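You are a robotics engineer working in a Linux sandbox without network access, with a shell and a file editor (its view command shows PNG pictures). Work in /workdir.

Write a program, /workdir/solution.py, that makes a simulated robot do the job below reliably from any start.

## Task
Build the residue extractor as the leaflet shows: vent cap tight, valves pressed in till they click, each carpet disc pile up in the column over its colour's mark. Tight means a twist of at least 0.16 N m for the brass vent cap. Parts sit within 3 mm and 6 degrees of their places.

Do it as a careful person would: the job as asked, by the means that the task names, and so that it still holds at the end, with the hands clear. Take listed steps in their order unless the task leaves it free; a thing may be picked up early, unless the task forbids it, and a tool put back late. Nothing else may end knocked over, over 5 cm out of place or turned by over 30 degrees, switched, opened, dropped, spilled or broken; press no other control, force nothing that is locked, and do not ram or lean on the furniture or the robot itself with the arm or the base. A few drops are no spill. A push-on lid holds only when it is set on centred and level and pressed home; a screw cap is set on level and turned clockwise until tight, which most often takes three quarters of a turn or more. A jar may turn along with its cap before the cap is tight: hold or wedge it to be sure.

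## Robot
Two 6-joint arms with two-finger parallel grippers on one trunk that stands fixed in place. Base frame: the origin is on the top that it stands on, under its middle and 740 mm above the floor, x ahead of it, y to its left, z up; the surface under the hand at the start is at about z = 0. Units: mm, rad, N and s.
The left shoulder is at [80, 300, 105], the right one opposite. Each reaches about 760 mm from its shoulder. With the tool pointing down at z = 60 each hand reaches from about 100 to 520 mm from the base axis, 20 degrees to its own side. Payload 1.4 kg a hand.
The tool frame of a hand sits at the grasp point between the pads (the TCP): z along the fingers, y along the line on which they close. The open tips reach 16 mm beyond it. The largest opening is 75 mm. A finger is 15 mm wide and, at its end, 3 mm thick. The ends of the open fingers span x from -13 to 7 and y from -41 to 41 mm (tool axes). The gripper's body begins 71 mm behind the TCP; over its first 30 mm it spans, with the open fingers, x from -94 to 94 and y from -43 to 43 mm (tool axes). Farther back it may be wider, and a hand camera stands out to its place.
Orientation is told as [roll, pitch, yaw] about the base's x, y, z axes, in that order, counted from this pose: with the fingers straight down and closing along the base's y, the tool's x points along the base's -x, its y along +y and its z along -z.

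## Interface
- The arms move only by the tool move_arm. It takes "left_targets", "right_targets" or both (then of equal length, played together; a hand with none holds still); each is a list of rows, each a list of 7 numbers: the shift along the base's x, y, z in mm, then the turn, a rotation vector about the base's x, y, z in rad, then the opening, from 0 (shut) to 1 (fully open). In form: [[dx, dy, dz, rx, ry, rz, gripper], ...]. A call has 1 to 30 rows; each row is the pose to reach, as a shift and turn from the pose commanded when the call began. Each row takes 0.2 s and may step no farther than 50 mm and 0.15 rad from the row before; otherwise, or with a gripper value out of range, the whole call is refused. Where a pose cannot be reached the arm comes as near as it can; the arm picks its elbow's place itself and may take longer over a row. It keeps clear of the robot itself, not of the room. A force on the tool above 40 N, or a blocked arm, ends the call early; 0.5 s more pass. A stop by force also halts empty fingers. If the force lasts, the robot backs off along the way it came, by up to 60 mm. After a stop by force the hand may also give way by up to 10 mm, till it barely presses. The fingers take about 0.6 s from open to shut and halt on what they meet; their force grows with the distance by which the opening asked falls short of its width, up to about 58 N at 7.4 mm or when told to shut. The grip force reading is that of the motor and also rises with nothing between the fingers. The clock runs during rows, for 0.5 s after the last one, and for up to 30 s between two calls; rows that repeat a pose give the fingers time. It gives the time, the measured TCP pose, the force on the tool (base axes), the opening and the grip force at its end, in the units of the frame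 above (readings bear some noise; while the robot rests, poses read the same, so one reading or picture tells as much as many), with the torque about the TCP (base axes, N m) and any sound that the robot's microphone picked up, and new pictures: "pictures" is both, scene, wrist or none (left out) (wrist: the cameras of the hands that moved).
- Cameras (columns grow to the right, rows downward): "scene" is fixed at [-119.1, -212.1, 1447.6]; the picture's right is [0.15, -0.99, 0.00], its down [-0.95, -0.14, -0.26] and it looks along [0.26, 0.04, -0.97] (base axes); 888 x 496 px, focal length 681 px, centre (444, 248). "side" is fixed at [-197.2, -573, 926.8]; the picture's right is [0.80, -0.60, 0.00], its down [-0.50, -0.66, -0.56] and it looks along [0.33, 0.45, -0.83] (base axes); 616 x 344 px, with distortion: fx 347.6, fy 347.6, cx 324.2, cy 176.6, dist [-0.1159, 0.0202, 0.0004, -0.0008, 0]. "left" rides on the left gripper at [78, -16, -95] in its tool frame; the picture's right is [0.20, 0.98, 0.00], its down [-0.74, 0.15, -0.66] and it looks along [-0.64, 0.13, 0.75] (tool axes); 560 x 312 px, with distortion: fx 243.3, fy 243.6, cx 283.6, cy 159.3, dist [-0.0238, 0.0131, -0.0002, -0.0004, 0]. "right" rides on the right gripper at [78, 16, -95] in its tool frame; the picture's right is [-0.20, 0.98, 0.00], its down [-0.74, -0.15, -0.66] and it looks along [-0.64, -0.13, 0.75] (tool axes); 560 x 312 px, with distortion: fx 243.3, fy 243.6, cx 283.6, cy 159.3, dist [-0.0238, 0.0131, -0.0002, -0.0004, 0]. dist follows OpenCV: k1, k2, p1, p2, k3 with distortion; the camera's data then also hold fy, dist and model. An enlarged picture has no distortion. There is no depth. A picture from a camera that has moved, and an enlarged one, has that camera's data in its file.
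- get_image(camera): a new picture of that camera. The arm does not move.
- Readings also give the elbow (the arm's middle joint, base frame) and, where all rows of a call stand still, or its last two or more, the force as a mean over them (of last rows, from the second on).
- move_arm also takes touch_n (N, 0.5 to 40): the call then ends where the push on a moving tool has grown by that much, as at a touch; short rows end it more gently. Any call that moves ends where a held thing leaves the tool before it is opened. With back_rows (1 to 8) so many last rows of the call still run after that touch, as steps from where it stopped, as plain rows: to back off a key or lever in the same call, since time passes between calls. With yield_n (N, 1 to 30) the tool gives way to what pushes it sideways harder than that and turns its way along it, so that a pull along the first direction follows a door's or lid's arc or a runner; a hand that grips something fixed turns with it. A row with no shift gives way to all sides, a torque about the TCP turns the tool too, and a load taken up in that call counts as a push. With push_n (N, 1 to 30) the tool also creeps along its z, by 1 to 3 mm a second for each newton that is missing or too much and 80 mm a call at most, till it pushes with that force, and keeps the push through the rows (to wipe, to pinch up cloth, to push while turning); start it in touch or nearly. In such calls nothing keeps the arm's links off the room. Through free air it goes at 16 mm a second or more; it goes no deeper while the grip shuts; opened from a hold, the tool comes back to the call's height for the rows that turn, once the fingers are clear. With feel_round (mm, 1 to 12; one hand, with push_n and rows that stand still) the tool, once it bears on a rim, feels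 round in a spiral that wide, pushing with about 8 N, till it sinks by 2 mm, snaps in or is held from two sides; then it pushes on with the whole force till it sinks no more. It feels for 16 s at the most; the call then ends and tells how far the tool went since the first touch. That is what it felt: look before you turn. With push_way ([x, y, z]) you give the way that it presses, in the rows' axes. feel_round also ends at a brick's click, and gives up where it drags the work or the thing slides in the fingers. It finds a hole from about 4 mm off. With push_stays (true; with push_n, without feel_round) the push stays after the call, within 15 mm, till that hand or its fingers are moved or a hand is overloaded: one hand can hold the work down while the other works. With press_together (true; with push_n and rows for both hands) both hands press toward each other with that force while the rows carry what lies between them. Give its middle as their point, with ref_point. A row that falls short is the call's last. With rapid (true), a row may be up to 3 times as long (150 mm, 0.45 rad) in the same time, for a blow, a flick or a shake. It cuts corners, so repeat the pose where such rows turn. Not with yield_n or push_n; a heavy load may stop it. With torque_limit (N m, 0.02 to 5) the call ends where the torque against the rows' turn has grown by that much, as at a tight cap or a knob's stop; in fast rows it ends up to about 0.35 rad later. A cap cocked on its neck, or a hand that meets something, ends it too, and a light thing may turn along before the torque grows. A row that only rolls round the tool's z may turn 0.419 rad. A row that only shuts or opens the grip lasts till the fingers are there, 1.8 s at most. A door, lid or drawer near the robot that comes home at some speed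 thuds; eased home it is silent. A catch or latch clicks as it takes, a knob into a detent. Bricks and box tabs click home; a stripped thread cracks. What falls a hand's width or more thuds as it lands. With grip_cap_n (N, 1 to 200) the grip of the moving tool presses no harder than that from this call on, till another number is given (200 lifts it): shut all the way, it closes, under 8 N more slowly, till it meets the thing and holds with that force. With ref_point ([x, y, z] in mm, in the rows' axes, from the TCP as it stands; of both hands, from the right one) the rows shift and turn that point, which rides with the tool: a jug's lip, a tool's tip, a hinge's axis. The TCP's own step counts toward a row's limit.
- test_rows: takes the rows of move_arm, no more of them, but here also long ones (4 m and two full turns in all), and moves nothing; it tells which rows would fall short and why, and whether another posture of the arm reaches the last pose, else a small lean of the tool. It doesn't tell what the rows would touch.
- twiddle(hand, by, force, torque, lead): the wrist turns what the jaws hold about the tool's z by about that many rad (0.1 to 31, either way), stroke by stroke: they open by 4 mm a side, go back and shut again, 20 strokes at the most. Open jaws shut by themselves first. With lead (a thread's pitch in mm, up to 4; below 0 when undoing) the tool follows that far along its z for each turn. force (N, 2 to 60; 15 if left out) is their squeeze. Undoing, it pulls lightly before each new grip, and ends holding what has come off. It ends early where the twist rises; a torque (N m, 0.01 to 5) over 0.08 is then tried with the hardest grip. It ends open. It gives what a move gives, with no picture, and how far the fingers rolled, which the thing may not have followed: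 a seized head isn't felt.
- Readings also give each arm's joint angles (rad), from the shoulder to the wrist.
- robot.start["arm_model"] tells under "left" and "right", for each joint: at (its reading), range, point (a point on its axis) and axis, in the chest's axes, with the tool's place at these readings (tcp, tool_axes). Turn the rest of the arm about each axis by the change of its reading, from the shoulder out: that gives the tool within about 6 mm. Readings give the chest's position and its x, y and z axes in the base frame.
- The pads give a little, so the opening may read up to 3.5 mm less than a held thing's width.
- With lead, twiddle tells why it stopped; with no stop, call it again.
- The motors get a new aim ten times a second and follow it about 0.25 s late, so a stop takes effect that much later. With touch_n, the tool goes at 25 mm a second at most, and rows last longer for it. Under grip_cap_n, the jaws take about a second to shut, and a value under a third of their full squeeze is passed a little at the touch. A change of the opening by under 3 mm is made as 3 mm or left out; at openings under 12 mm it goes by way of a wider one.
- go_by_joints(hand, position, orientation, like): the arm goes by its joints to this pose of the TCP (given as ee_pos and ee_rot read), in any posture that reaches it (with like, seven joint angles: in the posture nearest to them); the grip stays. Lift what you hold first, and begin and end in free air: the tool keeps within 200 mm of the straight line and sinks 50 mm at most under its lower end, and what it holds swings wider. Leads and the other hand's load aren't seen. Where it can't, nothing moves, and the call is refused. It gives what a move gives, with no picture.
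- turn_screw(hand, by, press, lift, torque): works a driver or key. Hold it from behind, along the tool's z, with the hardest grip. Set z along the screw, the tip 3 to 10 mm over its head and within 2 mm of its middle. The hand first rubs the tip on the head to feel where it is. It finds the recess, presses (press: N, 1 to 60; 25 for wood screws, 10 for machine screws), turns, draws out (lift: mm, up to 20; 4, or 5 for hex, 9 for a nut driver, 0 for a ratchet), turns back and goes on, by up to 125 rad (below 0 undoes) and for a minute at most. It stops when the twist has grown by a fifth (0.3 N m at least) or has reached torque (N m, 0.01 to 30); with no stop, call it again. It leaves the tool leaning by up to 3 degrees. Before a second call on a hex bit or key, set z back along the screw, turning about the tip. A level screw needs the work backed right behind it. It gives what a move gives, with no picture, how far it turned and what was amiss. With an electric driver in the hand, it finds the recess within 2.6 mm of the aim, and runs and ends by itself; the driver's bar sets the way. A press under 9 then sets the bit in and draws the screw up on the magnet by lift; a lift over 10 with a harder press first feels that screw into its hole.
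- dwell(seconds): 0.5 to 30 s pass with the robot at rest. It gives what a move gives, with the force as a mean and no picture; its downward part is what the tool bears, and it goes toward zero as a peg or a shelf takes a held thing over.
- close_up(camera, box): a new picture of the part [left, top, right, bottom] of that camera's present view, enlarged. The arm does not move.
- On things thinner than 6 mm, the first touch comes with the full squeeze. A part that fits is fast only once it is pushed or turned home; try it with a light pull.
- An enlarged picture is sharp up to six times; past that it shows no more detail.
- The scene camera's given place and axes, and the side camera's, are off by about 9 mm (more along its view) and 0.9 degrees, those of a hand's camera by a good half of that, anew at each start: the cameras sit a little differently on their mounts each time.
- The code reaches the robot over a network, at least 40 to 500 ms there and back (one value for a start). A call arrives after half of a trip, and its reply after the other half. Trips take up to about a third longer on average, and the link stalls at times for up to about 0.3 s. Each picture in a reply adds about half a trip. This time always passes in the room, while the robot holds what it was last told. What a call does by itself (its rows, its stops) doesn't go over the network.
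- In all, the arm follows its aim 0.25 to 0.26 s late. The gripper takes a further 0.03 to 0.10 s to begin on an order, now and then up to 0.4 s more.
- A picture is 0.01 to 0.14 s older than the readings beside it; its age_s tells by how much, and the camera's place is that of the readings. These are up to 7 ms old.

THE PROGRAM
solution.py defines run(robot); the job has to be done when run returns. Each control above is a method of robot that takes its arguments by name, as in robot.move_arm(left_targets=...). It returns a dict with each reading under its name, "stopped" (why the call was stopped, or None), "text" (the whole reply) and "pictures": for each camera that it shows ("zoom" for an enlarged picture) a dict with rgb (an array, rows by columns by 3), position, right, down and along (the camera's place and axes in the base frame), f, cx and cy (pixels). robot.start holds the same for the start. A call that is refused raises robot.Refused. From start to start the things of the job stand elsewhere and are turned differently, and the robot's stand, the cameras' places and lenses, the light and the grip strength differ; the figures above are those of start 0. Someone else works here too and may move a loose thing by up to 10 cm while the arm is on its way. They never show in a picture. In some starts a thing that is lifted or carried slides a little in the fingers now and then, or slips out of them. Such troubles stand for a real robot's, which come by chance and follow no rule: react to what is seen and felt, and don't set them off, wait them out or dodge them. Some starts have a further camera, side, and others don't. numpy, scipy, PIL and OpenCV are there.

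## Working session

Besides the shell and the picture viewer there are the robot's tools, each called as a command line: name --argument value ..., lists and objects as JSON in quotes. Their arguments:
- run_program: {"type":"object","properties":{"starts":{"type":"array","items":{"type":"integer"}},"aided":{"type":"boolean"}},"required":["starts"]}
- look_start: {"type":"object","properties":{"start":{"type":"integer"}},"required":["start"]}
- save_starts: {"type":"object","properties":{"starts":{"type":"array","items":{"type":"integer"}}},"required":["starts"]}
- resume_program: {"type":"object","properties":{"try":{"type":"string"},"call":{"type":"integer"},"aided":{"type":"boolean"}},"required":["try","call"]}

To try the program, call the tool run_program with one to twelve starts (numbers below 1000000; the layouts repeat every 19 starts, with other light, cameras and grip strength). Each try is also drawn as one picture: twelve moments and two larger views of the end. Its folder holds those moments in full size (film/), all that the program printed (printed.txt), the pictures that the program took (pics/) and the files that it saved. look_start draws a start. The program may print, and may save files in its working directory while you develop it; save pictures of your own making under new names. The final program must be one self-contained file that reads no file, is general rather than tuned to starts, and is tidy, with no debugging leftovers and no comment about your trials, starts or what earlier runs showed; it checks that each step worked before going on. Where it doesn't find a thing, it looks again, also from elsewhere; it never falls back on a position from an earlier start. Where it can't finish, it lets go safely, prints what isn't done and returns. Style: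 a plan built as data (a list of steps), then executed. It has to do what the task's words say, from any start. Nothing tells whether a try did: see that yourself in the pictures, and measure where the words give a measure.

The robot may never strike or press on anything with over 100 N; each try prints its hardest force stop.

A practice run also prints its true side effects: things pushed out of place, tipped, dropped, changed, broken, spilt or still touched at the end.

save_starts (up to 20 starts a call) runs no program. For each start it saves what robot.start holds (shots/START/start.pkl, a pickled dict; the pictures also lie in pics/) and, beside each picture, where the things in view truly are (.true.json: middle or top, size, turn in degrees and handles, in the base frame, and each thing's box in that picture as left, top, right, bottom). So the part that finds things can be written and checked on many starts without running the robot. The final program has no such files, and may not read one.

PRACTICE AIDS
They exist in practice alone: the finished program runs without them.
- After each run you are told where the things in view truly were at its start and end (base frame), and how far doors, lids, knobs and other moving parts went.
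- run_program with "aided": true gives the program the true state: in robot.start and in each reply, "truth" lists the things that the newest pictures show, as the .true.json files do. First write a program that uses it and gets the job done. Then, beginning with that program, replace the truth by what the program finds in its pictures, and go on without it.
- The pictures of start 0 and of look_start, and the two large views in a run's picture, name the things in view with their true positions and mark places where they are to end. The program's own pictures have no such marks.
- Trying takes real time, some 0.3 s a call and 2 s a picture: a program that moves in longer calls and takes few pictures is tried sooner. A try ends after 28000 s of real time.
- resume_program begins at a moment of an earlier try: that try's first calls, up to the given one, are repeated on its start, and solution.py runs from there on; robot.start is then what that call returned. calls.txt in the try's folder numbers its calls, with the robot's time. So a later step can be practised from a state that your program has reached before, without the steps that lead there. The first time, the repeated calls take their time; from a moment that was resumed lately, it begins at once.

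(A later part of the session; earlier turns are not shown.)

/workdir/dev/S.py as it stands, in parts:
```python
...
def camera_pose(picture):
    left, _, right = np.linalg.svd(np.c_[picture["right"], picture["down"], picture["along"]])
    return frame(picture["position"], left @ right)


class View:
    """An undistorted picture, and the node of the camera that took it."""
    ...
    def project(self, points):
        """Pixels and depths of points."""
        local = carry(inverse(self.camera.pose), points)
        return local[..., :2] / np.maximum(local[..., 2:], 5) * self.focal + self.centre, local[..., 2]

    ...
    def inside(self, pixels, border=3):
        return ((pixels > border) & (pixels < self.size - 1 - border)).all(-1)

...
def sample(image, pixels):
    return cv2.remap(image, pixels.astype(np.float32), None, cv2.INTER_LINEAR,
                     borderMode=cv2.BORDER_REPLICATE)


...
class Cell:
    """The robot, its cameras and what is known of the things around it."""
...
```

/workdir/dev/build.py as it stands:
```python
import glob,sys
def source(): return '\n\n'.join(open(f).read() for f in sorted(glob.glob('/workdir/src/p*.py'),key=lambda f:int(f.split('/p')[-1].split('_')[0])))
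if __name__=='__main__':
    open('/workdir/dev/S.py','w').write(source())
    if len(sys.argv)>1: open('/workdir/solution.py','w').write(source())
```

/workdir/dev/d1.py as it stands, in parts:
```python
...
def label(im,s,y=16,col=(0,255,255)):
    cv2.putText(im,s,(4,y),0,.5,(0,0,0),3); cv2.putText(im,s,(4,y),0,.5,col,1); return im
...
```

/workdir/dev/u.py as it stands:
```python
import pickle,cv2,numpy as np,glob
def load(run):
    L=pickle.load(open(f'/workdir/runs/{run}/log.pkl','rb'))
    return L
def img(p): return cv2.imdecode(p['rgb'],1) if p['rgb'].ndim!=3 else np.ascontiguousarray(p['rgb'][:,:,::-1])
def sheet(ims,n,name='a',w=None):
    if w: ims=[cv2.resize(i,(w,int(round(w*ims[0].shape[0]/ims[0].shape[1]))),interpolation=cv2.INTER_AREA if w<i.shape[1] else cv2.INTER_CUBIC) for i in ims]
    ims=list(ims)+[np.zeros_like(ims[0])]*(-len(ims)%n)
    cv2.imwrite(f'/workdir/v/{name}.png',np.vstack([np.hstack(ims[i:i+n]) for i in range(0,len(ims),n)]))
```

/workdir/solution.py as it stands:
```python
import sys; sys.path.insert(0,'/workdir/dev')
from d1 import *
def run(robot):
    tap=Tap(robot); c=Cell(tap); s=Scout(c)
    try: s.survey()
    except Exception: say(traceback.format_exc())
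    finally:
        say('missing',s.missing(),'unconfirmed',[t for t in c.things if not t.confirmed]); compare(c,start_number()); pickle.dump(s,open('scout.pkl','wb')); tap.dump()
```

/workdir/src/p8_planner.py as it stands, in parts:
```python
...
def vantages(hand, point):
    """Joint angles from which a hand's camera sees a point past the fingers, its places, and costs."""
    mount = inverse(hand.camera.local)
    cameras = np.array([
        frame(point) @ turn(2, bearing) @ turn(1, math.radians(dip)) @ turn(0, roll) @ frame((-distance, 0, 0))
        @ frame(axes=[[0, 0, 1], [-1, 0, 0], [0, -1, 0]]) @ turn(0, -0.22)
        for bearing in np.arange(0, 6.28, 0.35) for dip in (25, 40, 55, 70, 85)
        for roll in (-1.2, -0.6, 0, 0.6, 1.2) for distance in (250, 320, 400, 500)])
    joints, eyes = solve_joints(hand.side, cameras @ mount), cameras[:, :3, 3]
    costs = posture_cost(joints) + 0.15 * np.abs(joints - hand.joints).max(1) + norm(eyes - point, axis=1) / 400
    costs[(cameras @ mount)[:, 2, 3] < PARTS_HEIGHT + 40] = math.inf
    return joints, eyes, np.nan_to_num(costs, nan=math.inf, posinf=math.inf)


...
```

```bash
cd /workdir; sed -i 's/for roll in (-1.2, -0.6, 0, 0.6, 1.2) for distance in (250, 320, 400, 500)/for roll in np.arange(0, 6.28, 0.524) for distance in (250, 320, 400, 500)/' src/p8_planner.py; cd dev; python build.py; python - <<'E'
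from d1 import *
import pickle
st=pickle.load(open('/workdir/shots/3/start.pkl','rb'))
class F: start=st
c=Cell(F); h=c.hands[0]; t0=time.time(); j,e,k=vantages(h,np.array([290,-120,45.])); print(time.time()-t0,np.isfinite(k).sum(),len(k)); i=np.argsort(k)[:5]; print(j[i],e[i],k[i])
for p in ([90,0,15],[60,-450,15],[570,300,10],[130,-200,10],[760,-200,10],[130,-300,10],[290,-300,45]):
  for h in c.hands: j,e,k=vantages(h,np.array(p,float)); print(p,h.name,np.isfinite(k).sum(),k.min().round(2),j[k.argmin()],e[k.argmin()])
E
```

```text
0.08006405830383301 302 4320
[[-0.91  0.26  1.5   0.98  0.29 -0.15]
 [-0.88 -0.03  2.01  0.5   0.33 -0.14]
 [-1.1   0.3   1.4   1.07 -0.03  0.14]
 [-1.12 -0.02  1.94  0.58 -0.05  0.14]
 [-1.01  0.32  1.37  1.1   0.14  0.56]] [[191.93  44.5  205.7 ]
 [173.97  74.61 150.65]
 [191.93  44.5  205.7 ]
 [173.97  74.61 150.65]
 [254.28  68.15 205.7 ]] [0.78 0.79 0.79 0.79 0.8 ]
[90, 0, 15] left 259 0.83 [-1.24 -0.08  1.89  1.2   0.26 -0.12] [ 63.26 140.88 219.79]
[90, 0, 15] right 259 0.83 [ 1.24 -0.07  1.88  1.2  -0.26  0.1 ] [  65.63 -141.31  219.79]
[60, -450, 15] left 90 1.04 [-1.54  0.77  0.93  0.72  0.14 -0.38] [   5.91 -165.07  150.24]
[60, -450, 15] right 12 1.18 [-1.7  -0.86  2.31  1.41 -0.07  0.98] [ 168.89 -356.7   219.79]
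[570, 300, 10] left 248 0.77 [ 0.27  0.64  1.1   1.19  0.5  -0.5 ] [426.61 300.   214.79]
[570, 300, 10] right 72 1.14 [ 0.84  0.61  1.08  0.73 -0.15  0.38] [292.73  66.46 179.05]
[130, -200, 10] left 251 0.87 [-1.34  0.65  0.97  1.28  0.18 -0.57] [ 56.57 -76.83 214.79]
[130, -200, 10] right 0 inf [ 2.75  1.08  2.07  1.63  0.39 -0.18] [ -96.58 -200.    115.65]
[760, -200, 10] left 38 1.21 [-0.58  0.73  1.1   0.39  0.23 -0.95] [417.41 -81.44 179.05]
[760, -200, 10] right 115 0.9 [ 0.23  0.68  1.04  0.8   0.14 -0.02] [ 469.98 -200.    145.24]
[130, -300, 10] left 184 0.91 [-1.3   0.78  0.88  1.04  0.32 -1.05] [  56.57 -176.83  214.79]
[130, -300, 10] right 0 inf [-3.1   1.07  2.15  1.56 -0.04 -0.21] [ -96.58 -300.    115.65]
[290, -300, 45] left 193 0.81 [-1.13  0.55  1.28  0.59  0.17 -0.34] [ 173.97 -105.39  150.65]
[290, -300, 45] right 124 0.79 [ 0.07 -0.66  2.18  1.24  0.03 -0.14] [  98.49 -300.    205.7 ]
```

run_program --starts '[114,116,118,121,124,131]'

```text
start 114: the program ran to its end; ended at 59 s after 41 calls; force stops 0; side effects: none; picture: runs/016_start114/film.png
truly, at the start (base frame, mm): orange vial rack middle [435.0, -8.0, 31.0], turned -83.0 degrees; white extractor lid middle [452.0, -270.0, 21.0], turned -80.0 degrees; collecting vial middle [157.0, -217.0, 28.0], turned -144.0 degrees; filter column middle [489.0, 264.0, 34.0], turned -159.0 degrees; blue carpet disc middle [206.0, -507.0, 7.0], turned -50.0 degrees; collecting vial middle [134.0, -425.0, 28.0], turned 143.0 degrees; filter column middle [402.0, 263.0, 34.0], turned 126.0 degrees; yellow carpet disc middle [401.0, -402.0, 10.0], turned -180.0 degrees; collecting vial middle [139.0, -99.0, 28.0], turned 180.0 degrees; filter column middle [222.0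, 36.0, 34.0], turned -166.0 degrees; red carpet disc middle [454.0, -411.0, 7.0], turned -65.0 degrees; collecting vial middle [244.0, -337.0, 28.0], turned -111.0 degrees; filter column middle [95.0, 114.0, 34.0], turned 6.0 degrees; green carpet disc middle [420.0, -458.0, 7.0], turned 37.0 degrees; teal flow valve middle [179.0, -35.0, 10.0], turned -144.0 degrees; teal flow valve middle [318.0, 69.0, 10.0], turned -85.0 degrees
truly, at the end (base frame, mm): orange vial rack middle [435.0, -8.0, 31.0], turned -83.0 degrees; white extractor lid middle [452.0, -270.0, 21.0], turned -80.0 degrees; collecting vial middle [157.0, -217.0, 28.0], turned -144.0 degrees; filter column middle [489.0, 264.0, 34.0], turned -159.0 degrees; blue carpet disc middle [206.0, -507.0, 7.0], turned -50.0 degrees; collecting vial middle [134.0, -425.0, 28.0], turned 143.0 degrees; filter column middle [402.0, 263.0, 34.0], turned 126.0 degrees; yellow carpet disc middle [401.0, -402.0, 10.0], turned -180.0 degrees; collecting vial middle [139.0, -99.0, 28.0], turned 180.0 degrees; filter column middle [222.0, 36.0, 34.0], turned -166.0 degrees; red carpet disc middle [454.0, -411.0, 7.0], turned -65.0 degrees; collecting vial middle [244.0, -337.0, 28.0], turned -111.0 degrees; filter column middle [95.0, 114.0, 34.0], turned 6.0 degrees; green carpet disc middle [420.0, -458.0, 7.0], turned 37.0 degrees; teal flow valve middle [179.0, -35.0, 10.0], turned -144.0 degrees; teal flow valve middle [318.0, 69.0, 10.0], turned -85.0 degrees

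start 116: the program ran to its end; ended at 216 s after 140 calls; force stops 0; side effects: none; picture: runs/016_start116/film.png
truly, at the start (base frame, mm): orange vial rack middle [410.0, -238.0, 31.0], turned 82.0 degrees; white extractor lid middle [237.0, -538.0, 21.0], turned 179.0 degrees; collecting vial middle [188.0, -310.0, 28.0], turned -87.0 degrees; filter column middle [139.0, -23.0, 34.0], turned 78.0 degrees; blue carpet disc middle [186.0, -720.0, 7.0], turned 176.0 degrees; collecting vial middle [122.0, -234.0, 28.0], turned 43.0 degrees; filter column middle [140.0, -133.0, 34.0], turned -167.0 degrees; yellow carpet disc middle [362.0, -465.0, 7.0], turned 147.0 degrees; collecting vial middle [98.0, -640.0, 28.0], turned -83.0 degrees; filter column middle [315.0, 72.0, 34.0], turned -168.0 degrees; red carpet disc middle [487.0, -557.0, 7.0], turned -175.0 degrees; collecting vial middle [276.0, -683.0, 28.0], turned -32.0 degrees; filter column middle [479.0, 22.0, 34.0], turned -60.0 degrees; green carpet disc middle [446.0, -417.0, 7.0], turned 75.0 degrees; teal flow valve middle [199.0, -72.0, 11.0], turned -90.0 degrees; teal flow valve middle [110.0, 41.0, 10.0], turned 119.0 degrees
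truly, at the end (base frame, mm): orange vial rack middle [410.0, -238.0, 31.0], turned 82.0 degrees; white extractor lid middle [237.0, -538.0, 21.0], turned 179.0 degrees; collecting vial middle [188.0, -310.0, 28.0], turned -87.0 degrees; filter column middle [139.0, -23.0, 34.0], turned 78.0 degrees; blue carpet disc middle [186.0, -720.0, 7.0], turned 176.0 degrees; collecting vial middle [122.0, -234.0, 28.0], turned 43.0 degrees; filter column middle [140.0, -133.0, 34.0], turned -167.0 degrees; yellow carpet disc middle [362.0, -465.0, 7.0], turned 147.0 degrees; collecting vial middle [98.0, -640.0, 28.0], turned -83.0 degrees; filter column middle [315.0, 72.0, 34.0], turned -168.0 degrees; red carpet disc middle [487.0, -557.0, 7.0], turned -175.0 degrees; collecting vial middle [276.0, -683.0, 28.0], turned -32.0 degrees; filter column middle [479.0, 22.0, 34.0], turned -60.0 degrees; green carpet disc middle [446.0, -417.0, 7.0], turned 75.0 degrees; teal flow valve middle [199.0, -72.0, 11.0], turned -90.0 degrees; teal flow valve middle [110.0, 41.0, 10.0], turned 119.0 degrees

start 118: the program ran to its end; ended at 88 s after 55 calls; force stops 0; side effects: none; picture: runs/016_start118/film.png
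truly, at the start (base frame, mm): orange vial rack middle [390.0, -235.0, 31.0], turned 91.0 degrees; white extractor lid middle [444.0, -455.0, 21.0], turned -88.0 degrees; collecting vial middle [433.0, -589.0, 28.0], turned 156.0 degrees; filter column middle [241.0, 100.0, 34.0], turned -69.0 degrees; blue carpet disc middle [440.0, -677.0, 7.0], turned -137.0 degrees; collecting vial middle [186.0, -192.0, 28.0], turned -115.0 degrees; filter column middle [439.0, 115.0, 34.0], turned -64.0 degrees; yellow carpet disc middle [143.0, -383.0, 7.0], turned 173.0 degrees; filter column middle [93.0, -140.0, 11.0], turned 169.0 degrees; red carpet disc middle [235.0, -702.0, 7.0], turned -155.0 degrees; collecting vial middle [141.0, -293.0, 28.0], turned -168.0 degrees; filter column middle [176.0, 7.0, 11.0], turned -144.0 degrees; green carpet disc middle [374.0, -449.0, 7.0], turned 113.0 degrees; teal flow valve middle [457.0, -86.0, 10.0], turned -116.0 degrees; teal flow valve middle [135.0, -57.0, 10.0], turned 62.0 degrees; teal flow valve middle [312.0, 55.0, 10.0], turned -164.0 degrees
truly, at the end (base frame, mm): orange vial rack middle [390.0, -235.0, 31.0], turned 91.0 degrees; white extractor lid middle [444.0, -455.0, 21.0], turned -88.0 degrees; collecting vial middle [433.0, -589.0, 28.0], turned 156.0 degrees; filter column middle [241.0, 100.0, 34.0], turned -69.0 degrees; blue carpet disc middle [440.0, -677.0, 7.0], turned -137.0 degrees; collecting vial middle [186.0, -192.0, 28.0], turned -115.0 degrees; filter column middle [439.0, 115.0, 34.0], turned -64.0 degrees; yellow carpet disc middle [143.0, -383.0, 7.0], turned 173.0 degrees; collecting vial middle [135.0, -487.0, 28.0], turned -156.0 degrees; filter column middle [93.0, -140.0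, 11.0], turned 169.0 degrees; red carpet disc middle [235.0, -702.0, 7.0], turned -155.0 degrees; collecting vial middle [141.0, -293.0, 28.0], turned -168.0 degrees; filter column middle [176.0, 7.0, 11.0], turned -144.0 degrees; green carpet disc middle [374.0, -449.0, 7.0], turned 113.0 degrees; teal flow valve middle [457.0, -86.0, 10.0], turned -116.0 degrees; teal flow valve middle [135.0, -57.0, 10.0], turned 62.0 degrees

start 121: the program ran to its end; ended at 260 s after 163 calls; force stops 0; side effects: none; picture: runs/016_start121/film.png
truly, at the start (base frame, mm): orange vial rack middle [446.0, 66.0, 31.0], turned -86.0 degrees; white extractor lid middle [421.0, -144.0, 21.0], turned -71.0 degrees; collecting vial middle [133.0, -193.0, 28.0], turned -26.0 degrees; filter column middle [466.0, 276.0, 34.0], turned -139.0 degrees; blue carpet disc middle [283.0, -282.0, 7.0], turned 171.0 degrees; collecting vial middle [184.0, -95.0, 28.0], turned 171.0 degrees; filter column middle [370.0, 344.0, 34.0], turned -167.0 degrees; yellow carpet disc middle [313.0, -424.0, 7.0], turned 170.0 degrees; collecting vial middle [465.0, -342.0, 28.0], turned -37.0 degrees; filter column middle [155.0, 352.0, 34.0], turned 23.0 degrees; red carpet disc middle [224.0, -366.0, 11.0], turned -107.0 degrees; collecting vial middle [466.0, -406.0, 28.0], turned -50.0 degrees; filter column middle [210.0, 374.0, 34.0], turned 157.0 degrees; green carpet disc middle [180.0, -190.0, 7.0], turned 35.0 degrees; teal flow valve middle [573.0, 314.0, 10.0], turned 105.0 degrees; teal flow valve middle [149.0, 164.0, 10.0], turned -176.0 degrees
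truly, at the end (base frame, mm): orange vial rack middle [446.0, 66.0, 31.0], turned -86.0 degrees; white extractor lid middle [421.0, -144.0, 21.0], turned -71.0 degrees; collecting vial middle [133.0, -193.0, 28.0], turned -26.0 degrees; filter column middle [466.0, 276.0, 34.0], turned -139.0 degrees; blue carpet disc middle [283.0, -282.0, 7.0], turned 171.0 degrees; collecting vial middle [184.0, -95.0, 28.0], turned 171.0 degrees; filter column middle [370.0, 344.0, 34.0], turned -167.0 degrees; yellow carpet disc middle [313.0, -424.0, 7.0], turned 170.0 degrees; collecting vial middle [465.0, -342.0, 28.0], turned -37.0 degrees; filter column middle [155.0, 352.0, 34.0], turned 23.0 degrees; red carpet disc middle [224.0, -366.0, 11.0], turned -107.0 degrees; collecting vial middle [466.0, -406.0, 28.0], turned -50.0 degrees; filter column middle [210.0, 374.0, 34.0], turned 157.0 degrees; green carpet disc middle [180.0, -190.0, 7.0], turned 35.0 degrees; teal flow valve middle [573.0, 314.0, 10.0], turned 105.0 degrees; teal flow valve middle [149.0, 164.0, 10.0], turned -176.0 degrees

start 124: the program ran to its end; ended at 77 s after 30 calls; force stops 0; side effects: none; picture: runs/016_start124/film.png
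truly, at the start (base frame, mm): orange vial rack middle [442.0, -125.0, 31.0], turned -92.0 degrees; white extractor lid middle [399.0, -394.0, 21.0], turned -91.0 degrees; collecting vial middle [137.0, -106.0, 28.0], turned 62.0 degrees; filter column middle [367.0, -47.0, 34.0], turned -162.0 degrees; blue carpet disc middle [256.0, -437.0, 7.0], turned 112.0 degrees; collecting vial middle [84.0, -559.0, 28.0], turned -135.0 degrees; filter column middle [344.0, 196.0, 34.0], turned -109.0 degrees; yellow carpet disc middle [207.0, -599.0, 7.0], turned 64.0 degrees; collecting vial middle [311.0, -598.0, 28.0], turned 70.0 degrees; filter column middle [64.0, -79.0, 34.0], turned 68.0 degrees; red carpet disc middle [146.0, -364.0, 7.0], turned -116.0 degrees; collecting vial middle [124.0, -131.0, 11.0], turned -92.0 degrees; filter column middle [181.0, -52.0, 34.0], turned -66.0 degrees; green carpet disc middle [453.0, -556.0, 7.0], turned -73.0 degrees; teal flow valve middle [463.0, 33.0, 10.0], turned 99.0 degrees; teal flow valve middle [371.0, -175.0, 10.0], turned 98.0 degrees
truly, at the end (base frame, mm): orange vial rack middle [442.0, -125.0, 31.0], turned -92.0 degrees; white extractor lid middle [399.0, -394.0, 21.0], turned -91.0 degrees; collecting vial middle [137.0, -106.0, 28.0], turned 62.0 degrees; filter column middle [367.0, -47.0, 34.0], turned -162.0 degrees; blue carpet disc middle [256.0, -437.0, 7.0], turned 112.0 degrees; collecting vial middle [84.0, -559.0, 28.0], turned -135.0 degrees; filter column middle [344.0, 196.0, 34.0], turned -109.0 degrees; yellow carpet disc middle [207.0, -599.0, 7.0], turned 64.0 degrees; collecting vial middle [311.0, -598.0, 28.0], turned 70.0 degrees; filter column middle [64.0, -79.0, 34.0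], turned 68.0 degrees; red carpet disc middle [146.0, -364.0, 7.0], turned -116.0 degrees; collecting vial middle [124.0, -131.0, 11.0], turned -92.0 degrees; filter column middle [181.0, -52.0, 34.0], turned -66.0 degrees; green carpet disc middle [453.0, -556.0, 7.0], turned -73.0 degrees; teal flow valve middle [463.0, 33.0, 10.0], turned 99.0 degrees; teal flow valve middle [371.0, -175.0, 10.0], turned 98.0 degrees

start 131: the program ran to its end; ended at 3 s after 2 calls; force stops 0; side effects: none; picture: runs/016_start131/film.png
truly, at the start (base frame, mm): orange vial rack middle [456.0, -63.0, 31.0], turned 136.0 degrees; white extractor lid middle [637.0, -201.0, 21.0], turned -46.0 degrees; collecting vial middle [602.0, -263.0, 28.0], turned 74.0 degrees; filter column middle [282.0, 99.0, 34.0], turned 164.0 degrees; blue carpet disc middle [641.0, -540.0, 7.0], turned -26.0 degrees; collecting vial middle [759.0, -435.0, 28.0], turned 157.0 degrees; filter column middle [375.0, 147.0, 34.0], turned 124.0 degrees; yellow carpet disc middle [493.0, -473.0, 7.0], turned -119.0 degrees; collecting vial middle [344.0, -377.0, 28.0], turned 70.0 degrees; filter column middle [284.0, 199.0, 34.0], turned -16.0 degrees; red carpet disc middle [465.0, -396.0, 7.0], turned 136.0 degrees; collecting vial middle [496.0, -559.0, 28.0], turned -127.0 degrees; filter column middle [190.0, 42.0, 13.0], turned -117.0 degrees; green carpet disc middle [731.0, -336.0, 15.0], turned 175.0 degrees; teal flow valve middle [268.0, -99.0, 10.0], turned 100.0 degrees; teal flow valve middle [140.0, 55.0, 10.0], turned 126.0 degrees
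truly, at the end (base frame, mm): orange vial rack middle [456.0, -63.0, 31.0], turned 136.0 degrees; white extractor lid middle [637.0, -201.0, 21.0], turned -46.0 degrees; collecting vial middle [602.0, -263.0, 28.0], turned 74.0 degrees; filter column middle [282.0, 99.0, 34.0], turned 164.0 degrees; blue carpet disc middle [641.0, -540.0, 7.0], turned -26.0 degrees; collecting vial middle [759.0, -435.0, 28.0], turned 157.0 degrees; filter column middle [375.0, 147.0, 34.0], turned 124.0 degrees; yellow carpet disc middle [493.0, -473.0, 7.0], turned -119.0 degrees; collecting vial middle [344.0, -377.0, 28.0], turned 70.0 degrees; filter column middle [284.0, 199.0, 34.0], turned -16.0 degrees; red carpet disc middle [465.0, -396.0, 7.0], turned 136.0 degrees; collecting vial middle [496.0, -559.0, 28.0], turned -127.0 degrees; filter column middle [190.0, 42.0, 13.0], turned -117.0 degrees; green carpet disc middle [731.0, -336.0, 15.0], turned 175.0 degrees; teal flow valve middle [268.0, -99.0, 10.0], turned 100.0 degrees; teal flow valve middle [140.0, 55.0, 10.0], turned 126.0 degrees
```

```bash
cd /workdir/runs; for s in 114 116 118 121 124 131; do echo "=== $s"; grep -v -E "fit |sightings|  ok  |  confirm|inspect" 016_start$s/out.txt | cut -c1-220 | head -60; done
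```

```text
=== 114
[4 9s]   sweep scene <(3156,)>
[21 47s]   sweep scene <(3156,)>
[35 58s]   face left [ 280.89 -141.98   43.37] <function> -> True
[38 58s]   examine left [ 158.32 -216.8    27.78]
[40 58s]   examine left [ 134.08 -425.06   28.  ]
[41 58s] Traceback (most recent call last):
  File "solution.py", line 5, in run
    try: s.survey()
         ~~~~~~~~^^
  File "/workdir/dev/S.py", line 1793, in survey
    if cell.face(hand, cell.all_of("base")[0].centre, lambda joints, eyes: np.abs(joints[:, 5] - roll)):
                       ~~~~~~~~~~~~~~~~~~~^^^
IndexError: list index out of range

[41 58s] missing [base valve vial] unconfirmed [foot@[64,300,2] rack@[440,-11,31] plate@[326,156,10] strip@[285,-432,7] column@[100,116,33] column@[227,37,33] column@[499,263,33] column@[410,263,33]]
[41 58s]   BAD orange vial rack [435.00 -8.00 31.00] 0 err [ 5.1 -2.5 -0.1] 0.01 conf False 
[41 58s]   BAD white extractor lid [452.00 -270.00 21.00] 0 err [ 6.2 -2.7 -4.2] 0.14 conf True 
[41 58s]   BAD filter column [489.00 264.00 34.00] 0 err [ 9.6 -0.8 -0.7] 0.61 conf False 
[41 58s]   BAD collecting vial [134.00 -425.00 28.00] 0 err [110.9  87.    0. ] 0.68 conf False 
[41 58s]   BAD filter column [402.00 263.00 34.00] 0 err [ 8.5 -0.2 -0.7] 0.41 conf False 
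[41 58s]   BAD yellow carpet disc [401.00 -402.00 10.00] 27 err [ 2.7 -3.4 -3.9] 11.03 conf False 
[41 58s]   BAD filter column [222.00 36.00 34.00] 0 err [ 4.9  0.8 -0.7] 0.37 conf False 
[41 58s]   BAD filter column [95.00 114.00 34.00] 0 err [ 5.1  1.7 -0.7] 0.41 conf False 
[41 58s]   BAD teal flow valve [318.00 69.00 10.00] 90 err [ 5.8 -0.5 -0.4] 1.01 conf False 
[41 58s] cpu 34.59 wall 128.88
=== 116
[4 10s]   sweep scene <(3156,)>
[48 80s]   sweep scene <(3156,)>
[58 93s]   face left [ 278.65 -340.74   43.38] <function> -> True
[61 93s]   examine left [ 363.6  -465.72    6.3 ]
[63 93s]   examine left [ 448.15 -417.73    6.3 ]
[65 100s]   face left [ 278.7  -340.     43.27] <function> -> True
[67 105s]   face left [ 278.74 -339.93   43.28] <function> -> True
[71 115s]   face right [ 277.98 -340.9    43.3 ] <function> -> True
[74 115s]   examine right [ 274.94 -685.4    28.01]
[77 121s]   face right [ 278.02 -340.46   43.28] <function> -> True
[79 121s]   examine right [ 488.41 -559.55    6.3 ]
[81 129s]   face right [ 278.36 -340.84   43.24] <function> -> True
[84 129s]   visit [ 141.13 -133.06   33.26]
[86 139s]   face right [ 141.13 -133.06   33.26] -> True
[93 139s]   examine right [  85.26 -212.3    27.7 ]
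[94 139s]   sweep right <(3156,)>
[96 139s]   visit [316.68  71.46  33.26]
[98 155s]   face left [316.68  71.46  33.26] -> True
[100 155s]   examine left [317.58  72.03  33.6 ]
[102 155s]   examine left [337.45  56.29  28.16]
[103 155s]   examine left [337.27  56.4   28.34]
[104 155s]   sweep left <(3156,)>
[107 155s]   visit [ 182.87 -721.84    6.3 ]
[109 172s]   face right [ 182.87 -721.84    6.3 ] -> True
[111 172s]   sweep right <(3156,)>
[113 172s]   visit [ 271.98 -684.19   28.04]
[114 178s]   face right [ 271.98 -684.19   28.04] -> True
[115 178s]   examine right [ 206.95 -618.41   18.47]
[116 178s]   examine right [ 271.98 -684.19   28.04]
[117 178s]   sweep right <(3156,)>
[119 178s]   visit [ 100. -280.   15.]
[119 178s]   face right [ 100. -280.   15.] -> False
[121 192s]   face left [ 100. -280.   15.] -> True
[122 192s]   sweep left <(3156,)>
[124 192s]   visit [ 420. -260.   15.]
[126 202s]   face right [ 420. -260.   15.] -> True
[127 202s]   sweep right <(3156,)>
[129 202s]   visit [ 358.4  -465.51    6.29]
[130 208s]   face right [ 358.4  -465.51    6.29] -> True
[132 208s]   examine right [ 358.91 -463.88    6.35]
[133 208s]   sweep right <(3156,)>
[136 208s]   visit [ 441.55 -419.41    6.29]
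[137 214s]   face right [ 441.55 -419.41    6.29] -> True
[139 214s]   examine right [ 441.8  -419.91    6.29]
[140 214s] missing [] unconfirmed [foot@[64,300,2] strip@[288,-642,7]]
[140 214s]   BAD white extractor lid [237.00 -538.00 21.00] 0 err [-2.6 -4.1 -4. ] 0.08 conf True 
[140 214s]   BAD blue carpet disc [186.00 -720.00 7.00] 0 err [-5.3 -3.  -0.7] 0.61 conf True blue
[140 214s]   BAD collecting vial [98.00 -640.00 28.00] 0 err [-5.2 -0.8 -0.3] 0.26 conf True 
[140 214s]   BAD filter column [315.00 72.00 34.00] 0 err [ 4.4 -2.  -0.9] 1.45 conf True 
[140 214s]   BAD red carpet disc [487.00 -557.00 7.00] 0 err [-7.9 -1.8 -0.7] 0.32 conf True red
[140 214s]   BAD collecting vial [276.00 -683.00 28.00] 0 err [ -4.9 -12.    0.5] 0.53 conf True 
[140 214s]   BAD filter column [479.00 22.00 34.00] 0 err [ 3.5 -2.7 -0.7] 0.24 conf True 
[140 214s]   BAD teal flow valve [199.00 -72.00 11.00] 96 err [ 1.3 -0.2 -0.3] 93.90 conf True 
[140 214s] cpu 62.76 wall 347.86
=== 118
[4 9s]   sweep scene <(3156,)>
[40 73s]   sweep scene <(3156,)>
[50 86s]   face left [ 276.5 -339.5   43.4] <function> -> True
[54 86s]   examine left [ 367.92 -435.      6.3 ]
[55 86s] Traceback (most recent call last):
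  File "solution.py", line 5, in run
    try: s.survey()
         ~~~~~~~~^^
  File "/workdir/dev/S.py", line 1793, in survey
    if cell.face(hand, cell.all_of("base")[0].centre, lambda joints, eyes: np.abs(joints[:, 5] - roll)):
                       ~~~~~~~~~~~~~~~~~~~^^^
IndexError: list index out of range

[55 86s] missing [base strip disc vial] unconfirmed [foot@[64,300,2] foot@[64,-300,2] plate@[295,-26,10] column@[226,114,33] column@[425,133,33] column@[81,-129,11] disc@[232,-691,6] cap@[480,8,8]]
[55 86s]   BAD orange vial rack [390.00 -235.00 31.00] 0 err [-9.8 14.9 -0.2] 0.08 conf True 
[55 86s]   BAD white extractor lid [444.00 -455.00 21.00] 0 err [-2.1 12.9 -4.4] 0.08 conf True 
[55 86s]   BAD collecting vial [433.00 -589.00 28.00] 0 err [-3.6 13.9  0. ] 0.27 conf False 
[55 86s]   BAD filter column [241.00 100.00 34.00] 0 err [-14.9  13.8  -0.7] 0.36 conf False 
[55 86s]   BAD blue carpet disc [440.00 -677.00 7.00] 0 err [-2.5 14.2 -0.7] 0.34 conf False 
[55 86s]   BAD collecting vial [186.00 -192.00 28.00] 0 err [-10.7  11.7  -0. ] 0.60 conf False 
[55 86s]   BAD filter column [439.00 115.00 34.00] 0 err [-14.   17.6  -0.7] 0.44 conf False 
[55 86s]   BAD yellow carpet disc [143.00 -383.00 7.00] 0 err [  89.2 -307.9   -0.7] 0.35 conf False 
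[55 86s]   BAD collecting vial [135.00 -487.00 28.00] 0 err [-6.3  9.6  0. ] 0.22 conf False 
[55 86s]   BAD filter column [93.00 -140.00 11.00] 83 err [-12.   11.4   0.1] 99.10 conf False 
[55 86s]   BAD red carpet disc [235.00 -702.00 7.00] 0 err [-2.8 11.1 -0.7] 0.35 conf False 
[55 86s]   BAD collecting vial [141.00 -293.00 28.00] 0 err [ 34.3 112.7  -0. ] 0.60 conf False 
[55 86s]   BAD filter column [176.00 7.00 11.00] 83 err [-13.7  13.2  -1.2] 56.97 conf False 
[55 86s]   BAD green carpet disc [374.00 -449.00 7.00] 0 err [  63.5 -213.8   -0.7] 0.34 conf False 
[55 86s]   BAD teal flow valve [457.00 -86.00 10.00] 90 err [-10.5  16.4  -0.4] 1.97 conf False 
[55 86s]   BAD teal flow valve [135.00 -57.00 10.00] 90 err [-12.9  12.3  -0.4] 88.42 conf False 
[55 86s] cpu 45.39 wall 179.84
=== 121
[4 9s]   sweep scene <(3156,)>
[22 46s]   sweep scene <(3156,)>
[30 55s]   face left [274.63 -34.15  43.35] <function> -> True
[33 55s]   examine left [ 282.86 -277.78    6.3 ]
[35 59s]   face left [274.73 -33.55  43.36] <function> -> True
[38 64s]   face left [273.16 -32.95  43.31] <function> -> True
[44 78s]   face right [274.19 -33.38  43.24] <function> -> True
[48 82s]   face right [274.05 -33.62  43.18] <function> -> True
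[50 86s]   face right [274.27 -34.12  43.14] <function> -> True
[52 86s]   examine right [ 466.4  -335.52   28.01]
[54 86s]   examine right [ 468.86 -400.77   28.01]
[56 86s]   visit [361.74 354.04  33.26]
[58 95s]   face left [361.74 354.04  33.26] -> True
[61 95s]   examine left [361.84 354.27  33.26]
[63 95s]   examine left [458.46 288.    33.26]
[64 95s]   sweep left <(3156,)>
[67 95s]   visit [143.51 359.25  33.25]
[67 95s]   face left [143.51 359.25  33.25] -> False
[69 108s]   face right [143.51 359.25  33.25] -> True
[71 108s]   examine right [152.98 396.35   9.16]
[72 108s]   sweep right <(3156,)>
[74 108s]   visit [563.95 328.49   9.6 ]
[76 121s]   face left [563.95 328.49   9.6 ] -> True
[78 121s]   sweep left <(3156,)>
[81 121s]   visit [ 314.85 -420.49    6.3 ]
[83 129s]   face right [ 314.85 -420.49    6.3 ] -> True
[85 129s]   examine right [ 258.79 -352.55   18.64]
[86 129s]   sweep right <(3156,)>
[89 129s]   visit [ 226.11 -361.3     6.24]
[90 135s]   face right [ 226.11 -361.3     6.24] -> True
[92 135s]   examine right [ 225.93 -361.2     6.24]
[93 135s]   examine right [ 140.35 -344.36   36.3 ]
[94 135s]   sweep right <(3156,)>
[97 135s]   visit [ 279.78 -277.08    6.29]
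[98 142s]   face right [ 279.78 -277.08    6.29] -> True
[101 142s]   examine right [ 280.21 -277.05    6.22]
[102 142s]   examine right [ 260.86 -310.7    18.25]
[103 142s]   sweep right <(3156,)>
[105 142s]   visit [202.02 222.71  14.91]
[107 152s]   face left [202.02 222.71  14.91] -> True
[108 152s]   examine left [202.02 222.71  14.91]
[109 152s]   examine left [204.47 222.12  18.16]
[110 152s]   sweep left <(3156,)>
[113 152s]   visit [ 60. 180.  15.]
[113 152s]   face left [ 60. 180.  15.] -> False
[116 169s]   face right [ 60. 180.  15.] -> True
[117 169s]   sweep right <(3156,)>
[119 169s]   visit [440.  60.  15.]
[122 185s]   face left [440.  60.  15.] -> True
[123 185s]   sweep left <(3156,)>
[126 185s]   visit [ 60. 420.  15.]
[126 185s]   face left [ 60. 420.  15.] -> False
[129 200s]   face right [ 60. 420.  15.] -> True
[130 200s]   sweep right <(3156,)>
[133 200s]   visit [ 160. -220.   15.]
[133 200s]   face right [ 160. -220.   15.] -> False
[136 217s]   face left [ 160. -220.   15.] -> True
[137 217s]   sweep left <(3156,)>
[140 217s]   visit [ 179.88 -188.6     6.3 ]
[142 230s]   face right [ 179.88 -188.6     6.3 ] -> True
=== 124
[1 1s]   ! go_by_joints None [head pan, tilt: [-0.571, 0.967]]
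[2 4s]   ! move_arm None [head pan, tilt: [-0.571, 0.967]]
[3 6s]   ! go_by_joints None [head pan, tilt: [-0.571, 0.967]]
[4 10s]   ! move_arm None [head pan, tilt: [-0.571, 0.967]]
[4 10s]   sweep scene <(3156,)>
[21 58s]   ! move_arm None [head pan, tilt: [-0.571, 0.967]]
[22 62s]   ! move_arm None [head pan, tilt: [-0.571, 0.967]]
[22 62s]   sweep scene <(3156,)>
[27 71s]   ! move_arm None [head pan, tilt: [-0.571, 0.967]]
[28 75s]   ! move_arm None [head pan, tilt: [-0.571, 0.967]]
[28 75s]   face left [ 283.1  -246.22   43.33] <function> -> True
[30 75s] Traceback (most recent call last):
  File "solution.py", line 5, in run
    try: s.survey()
         ~~~~~~~~^^
  File "/workdir/dev/S.py", line 1793, in survey
    if cell.face(hand, cell.all_of("base")[0].centre, lambda joints, eyes: np.abs(joints[:, 5] - roll)):
                       ~~~~~~~~~~~~~~~~~~~^^^
IndexError: list index out of range

[30 75s] missing [base plate cap valve column disc vial] unconfirmed [foot@[64,300,2] foot@[64,-300,2] column@[174,-44,33] column@[58,-73,33] column@[361,-37,33] disc@[456,-547,6] vial@[85,-554,28] strip@[219,-457,7]]
[30 75s]   BAD orange vial rack [442.00 -125.00 31.00] 0 err [-6.1 12.1 -0.3] 0.10 conf True 
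[30 75s]   BAD white extractor lid [399.00 -394.00 21.00] 0 err [ 7.6  4.1 -4.4] 0.03 conf True 
[30 75s]   BAD collecting vial [137.00 -106.00 28.00] 0 err [ -52.3 -447.7    0. ] 0.36 conf False 
[30 75s]   BAD filter column [367.00 -47.00 34.00] 0 err [-6.  10.1 -0.7] 0.47 conf False 
[30 75s]   BAD blue carpet disc [256.00 -437.00 7.00] 180 err [-0.1  6.8 -0.7] 0.16 conf False 
[30 75s]   BAD collecting vial [84.00 -559.00 28.00] 0 err [0.7 5.3 0. ] 0.36 conf False 
[30 75s]   BAD filter column [344.00 196.00 34.00] 0 err [  17.  -232.9   -0.7] 0.47 conf False 
[30 75s]   BAD yellow carpet disc [207.00 -599.00 7.00] 0 err [ 48.9 168.8  -0.7] 179.84 conf False 
[30 75s]   BAD collecting vial [311.00 -598.00 28.00] 0 err [-226.3   44.3    0. ] 0.36 conf False 
[30 75s]   BAD filter column [64.00 -79.00 34.00] 0 err [-6.   6.5 -0.7] 0.26 conf False 
[30 75s]   BAD red carpet disc [146.00 -364.00 7.00] 0 err [109.9 -66.2  -0.7] 179.84 conf False 
[30 75s]   BAD collecting vial [124.00 -131.00 11.00] 90 err [ -39.3 -422.7   17. ] 89.70 conf False 
[30 75s]   BAD filter column [181.00 -52.00 34.00] 0 err [-7.1  8.  -0.7] 0.33 conf False 
[30 75s]   BAD green carpet disc [453.00 -556.00 7.00] 0 err [ 2.9  8.9 -0.7] 0.19 conf False 
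[30 75s]   MISSING teal flow valve [463.00 33.00 10.00]
[30 75s]   MISSING teal flow valve [371.00 -175.00 10.00]
[30 75s] cpu 38.91 wall 139.60
=== 131
[2 3s]   ! move_arm stopped in row 8 (left hand): the arm was blocked; the commanded pose is now the measured one [the left forearm leant on something, up to 23 N stops so far: 1 stopped in row 8 (left hand): the arm was
[2 3s] Traceback (most recent call last):
  File "solution.py", line 5, in run
    try: s.survey()
         ~~~~~~~~^^
  File "/workdir/dev/S.py", line 1781, in survey
    cell.park(hand, swivel)
    ~~~~~~~~~^^^^^^^^^^^^^^
  File "/workdir/dev/S.py", line 1593, in park
    self.travel(hand, goal, ceiling=PARTS_HEIGHT)
    ~~~~~~~~~~~^^^^^^^^^^^^^^^^^^^^^^^^^^^^^^^^^^
  File "/workdir/dev/S.py", line 1588, in travel
    hand.glide(path[1:] or [goal])
    ~~~~~~~~~~^^^^^^^^^^^^^^^^^^^^
  File "/workdir/dev/S.py", line 1170, in glide
    reply = self.send([aim + self.sag_at(aim) for aim in aims])
  File "/workdir/dev/S.py", line 1151, in send
    raise Trouble(f"the {self.name} arm was stopped: {reply['stopped']}")
S.Trouble: the left arm was stopped: stopped in row 8 (left hand): the arm was blocked; the commanded pose is now the measured one

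[2 3s] missing [base leaflet rack lid plate strip cap valve] unconfirmed [foot@[64,300,2] foot@[64,-300,2]]
[2 3s]   MISSING orange vial rack [456.00 -63.00 31.00]
[2 3s]   MISSING white extractor lid [637.00 -201.00 21.00]
[2 3s]   MISSING collecting vial [602.00 -263.00 28.00]
[2 3s]   MISSING filter column [282.00 99.00 34.00]
[2 3s]   MISSING blue carpet disc [641.00 -540.00 7.00]
[2 3s]   MISSING collecting vial [759.00 -435.00 28.00]
[2 3s]   MISSING filter column [375.00 147.00 34.00]
[2 3s]   MISSING yellow carpet disc [493.00 -473.00 7.00]
[2 3s]   MISSING collecting vial [344.00 -377.00 28.00]
[2 3s]   MISSING filter column [284.00 199.00 34.00]
[2 3s]   MISSING red carpet disc [465.00 -396.00 7.00]
[2 3s]   MISSING collecting vial [496.00 -559.00 28.00]
[2 3s]   MISSING filter column [190.00 42.00 13.00]
[2 3s]   MISSING green carpet disc [731.00 -336.00 15.00]
[2 3s]   MISSING teal flow valve [268.00 -99.00 10.00]
[2 3s]   MISSING teal flow valve [140.00 55.00 10.00]
[2 3s] cpu 0.48 wall 3.06
```

```bash
cd /workdir/runs; cat 016_start131/out.txt | head -3 | cut -c1-900; ls 016_start131/film 016_start131/pics; for f in 016_start124/pics/*scene.json; do echo $f; cat $f; echo; done; cd ../dev; python - <<'E'
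import pickle,glob,json
L=pickle.load(open('/workdir/runs/016_start124/log.pkl','rb')); print(L[1][2].keys()); print(L[1][2]['text'])
for n in range(19):
    st=pickle.load(open(f'/workdir/shots/{n}/start.pkl','rb')); print(n,list(st['pictures']),[k for k in st if 'head' in k],st['pictures']['scene']['position'],st['pictures']['scene']['rgb'].shape,st['pictures']['scene']['f'], st['pictures'].get('side',{}).get('position'))
E
```

```text
[2 3s]   ! move_arm stopped in row 8 (left hand): the arm was blocked; the commanded pose is now the measured one [the left forearm leant on something, up to 23 N stops so far: 1 stopped in row 8 (left hand): the arm was blocked; the commanded pose is now the measured one]
[2 3s] Traceback (most recent call last):
  File "solution.py", line 5, in run
016_start131/film:
00_0s.png
01_0s.png
02_0s.png
03_0s.png
04_0s.png
05_0s.png
06_3s.png
07_3s.png
08_3s.png
09_3s.png
10_3s.png
11_3s.png

016_start131/pics:
000_left.json
000_left.png
000_right.json
000_right.png
000_scene.json
000_scene.png
000_side.json
000_side.png
016_start124/pics/000_scene.json
{"position": [-93.6, -42.7, 623.6], "right": [-0.5403, -0.8415, 0.0], "down": [-0.6924, 0.4446, -0.5683], "along": [0.4782, -0.3071, -0.8228], "f": 375.0, "cx": 444.0, "cy": 248.0, "age_s": 0.116}
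016_start124/pics/006_scene.json
{"position": [-93.6, -42.7, 623.6], "right": [-0.5403, -0.8415, 0.0], "down": [-0.6924, 0.4446, -0.5683], "along": [0.4782, -0.3071, -0.8228], "f": 375.0, "cx": 444.0, "cy": 248.0, "age_s": 0.102}
016_start124/pics/029_scene.json
{"position": [-93.6, -42.7, 623.6], "right": [-0.5403, -0.8415, 0.0], "down": [-0.6924, 0.4446, -0.5683], "along": [0.4782, -0.3071, -0.8228], "f": 375.0, "cx": 444.0, "cy": 248.0, "age_s": 0.12}
dict_keys(['stopped', 'text', 'time_s', 'left_ee_pos', 'left_ee_rot', 'left_force', 'left_moment', 'left_opening', 'left_finger_force', 'left_joint angles', 'left_elbow', 'right_ee_pos', 'right_ee_rot', 'right_force', 'right_moment', 'right_opening', 'right_finger_force', 'right_joint angles', 'right_elbow', "left joints allow a turn about the tool's z of", 'chest position', 'chest axes', 'head pan, tilt'])
time_s: 4.5
left_ee_pos: [205.2, 484.4, 166.8]
left_ee_rot: [0.004, -0.635, 0.899]
left_force: [-0.1, 2.0, 0.6]
left_moment: [-0.03, 0.03, 0.0]
left_opening: 75.1
left_finger_force: 0.1
left_joint angles: [-0.902, -0.55, 0.0, 2.136, 0.922, 1.573, -0.002]
left_elbow: [-13.2, 207.0, 330.0]
right_ee_pos: [400.9, -292.2, 122.1]
right_ee_rot: [0.019, 0.005, 0.0]
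right_force: [0.6, 0.4, 0.3]
right_moment: [0.02, 0.01, 0.0]
right_opening: 75.1
right_finger_force: 0.1
right_joint angles: [0.012, 0.449, 0.0, 1.286, 1.412, 1.552, 0.012]
right_elbow: [193.9, -298.0, 343.0]
left joints allow a turn about the tool's z of: [2.269, -2.269]
chest position: [0.0, -0.1, 105.0]
chest axes: [[1.0, 0.0, 0.0], [0.0, 1.0, 0.0], [0.0, 0.0, 1.0]]
head pan, tilt: [-0.571, 0.967]
0 ['scene', 'right', 'left', 'side'] [] [-119.1 -212.1 1447.6] (496, 888, 3) 681.4 [-197.2 -573.   926.8]
1 ['scene', 'right', 'left', 'side'] [] [ 231.3 -193.2 1095.8] (496, 888, 3) 518.7 [-205.3 -648.  1198.1]
2 ['scene', 'right', 'left', 'side'] [] [ -61.1 -265.8 1163.7] (496, 888, 3) 589.0 [-313.1  408.8  786.9]
3 ['scene', 'right', 'left', 'side'] [] [ 104.2 -182.9 1124.6] (496, 888, 3) 681.4 [-319.1 -601.8 1249.7]
4 ['scene', 'right', 'left', 'side'] [] [  -5.2 -115.1 1173.5] (496, 888, 3) 609.1 [  24.1 -797.7  992.6]
5 ['scene', 'right', 'left', 'side'] [] [ 331.2 -222.3 1432.4] (496, 888, 3) 630.0 [-160.1 -370.3  938.9]
6 ['scene', 'right', 'left', 'side'] [] [   8.6   64.2 1056.1] (496, 888, 3) 544.2 [-145.4 -769.2 1167.8]
7 ['scene', 'right', 'left', 'side'] [] [-234.9 -823.3 1079.8] (496, 888, 3) 681.4 [-126.2  546.7  839.8]
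8 ['scene', 'right', 'left', 'side'] [] [ 614.6 -207.6 1024.8] (496, 888, 3) 562.5 [-438.6  633.6  878.7]
9 ['scene', 'right', 'left', 'side'] [] [  83.1   79.8 1055.1] (496, 888, 3) 558.0 [-238.5  550.3  613.2]
10 ['scene', 'right', 'left', 'side'] [] [ 265.1 -421.5 1099.6] (496, 888, 3) 495.7 [-466.  -885.3 1562.2]
11 ['scene', 'right', 'left', 'side'] [] [-153.8 -152.2 1197.7] (496, 888, 3) 654.1 [  -28.4 -1004.6   850.6]
12 ['scene', 'right', 'left', 'side'] [] [ -99.2  -61.3 1381. ] (496, 888, 3) 681.4 [-233.2 -737.1 1133.9]
13 ['scene', 'right', 'left', 'side'] [] [ -98.3 -183.  1409.5] (496, 888, 3) 681.4 [-27.2 431.1 926.7]
14 ['scene', 'right', 'left', 'side'] [] [ -36.6  -89.3 1154. ] (496, 888, 3) 681.4 [-310.1 -872.5  757.2]
15 ['scene', 'right', 'left', 'side'] [] [-7.0000e-01  1.2970e+02  1.0994e+03] (496, 888, 3) 678.4 [-6.000e-01 -8.863e+02  7.152e+02]
16 ['scene', 'right', 'left', 'side'] [] [ -21.6 -301.4 1096.8] (496, 888, 3) 598.1 [ 538.4 -723.1  880.7]
17 ['scene', 'right', 'left', 'side'] [] [ 190.4 -293.  1100.7] (496, 888, 3) 526.7 [ 657.9 -760.6  920.7]
18 ['scene', 'right', 'left', 'side'] [] [ 267.6 -556.3 1382.9] (496, 888, 3) 681.4 [ -74.3 -795.8  748.6]
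```

View /workdir/runs/016_start131/film.png

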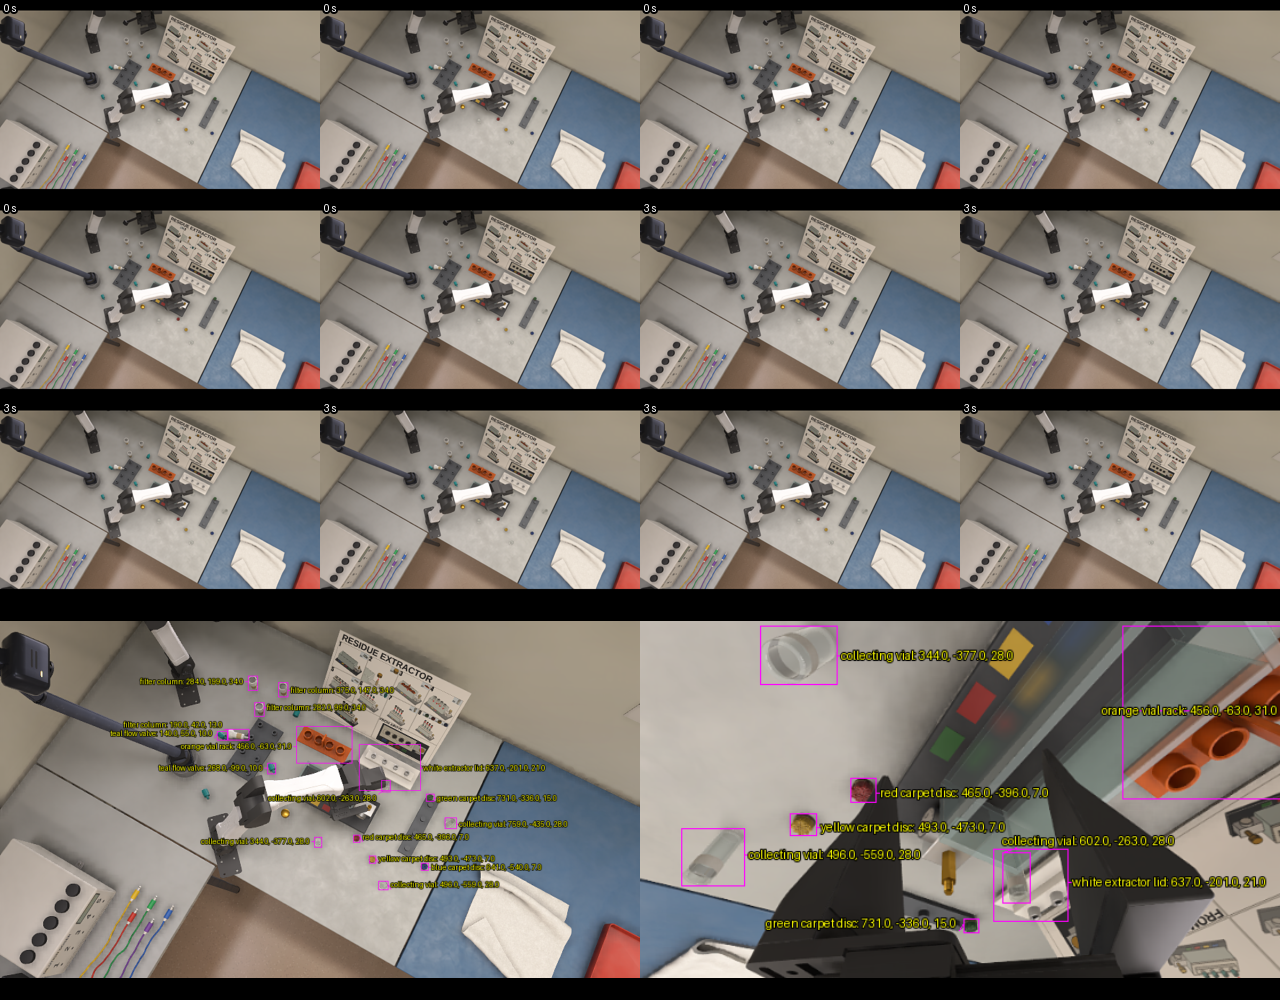

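```bash
cd /workdir/dev; cat > t34.py <<'E'
from d1 import *
ims=[]
def top(p,name):
    v=View(p,SimpleNamespace(pose=camera_pose(p))); g=4.; yy,xx=np.mgrid[0:400,0:490]*g; P=np.dstack([1100-yy,1000-xx,0*xx]); px,d=v.project(P)
    im=np.ascontiguousarray(sample(v.image,px)[:,:,::-1]); im[~v.inside(px)|(d<10)]=0
    for y in (300,-300):
        for r in (200,400): cv2.circle(im,(int((1000-y)/g),int((1100-60)/g)),int(r/g),(0,0,255))
    return label(im,name)
def rd(f): p=json.load(open(f+'.json')); p['rgb']=cv2.imread(f+'.png')[:,:,::-1]; return p
for n,c in ((17,'scene'),(17,'side'),(0,'scene'),(7,'scene'),(11,'scene'),(13,'scene'),(15,'scene'),(18,'scene')): ims.append(top(rd(f'/workdir/shots/{n}/pics/000_{c}'),f'{n} {c}'))
for s in (131,124,121,118): ims.append(top(rd(f'/workdir/runs/016_start{s}/pics/000_scene'),str(s)))
sheet(ims,4,'a')
E
python t34.py
```

```text
(no output)
```

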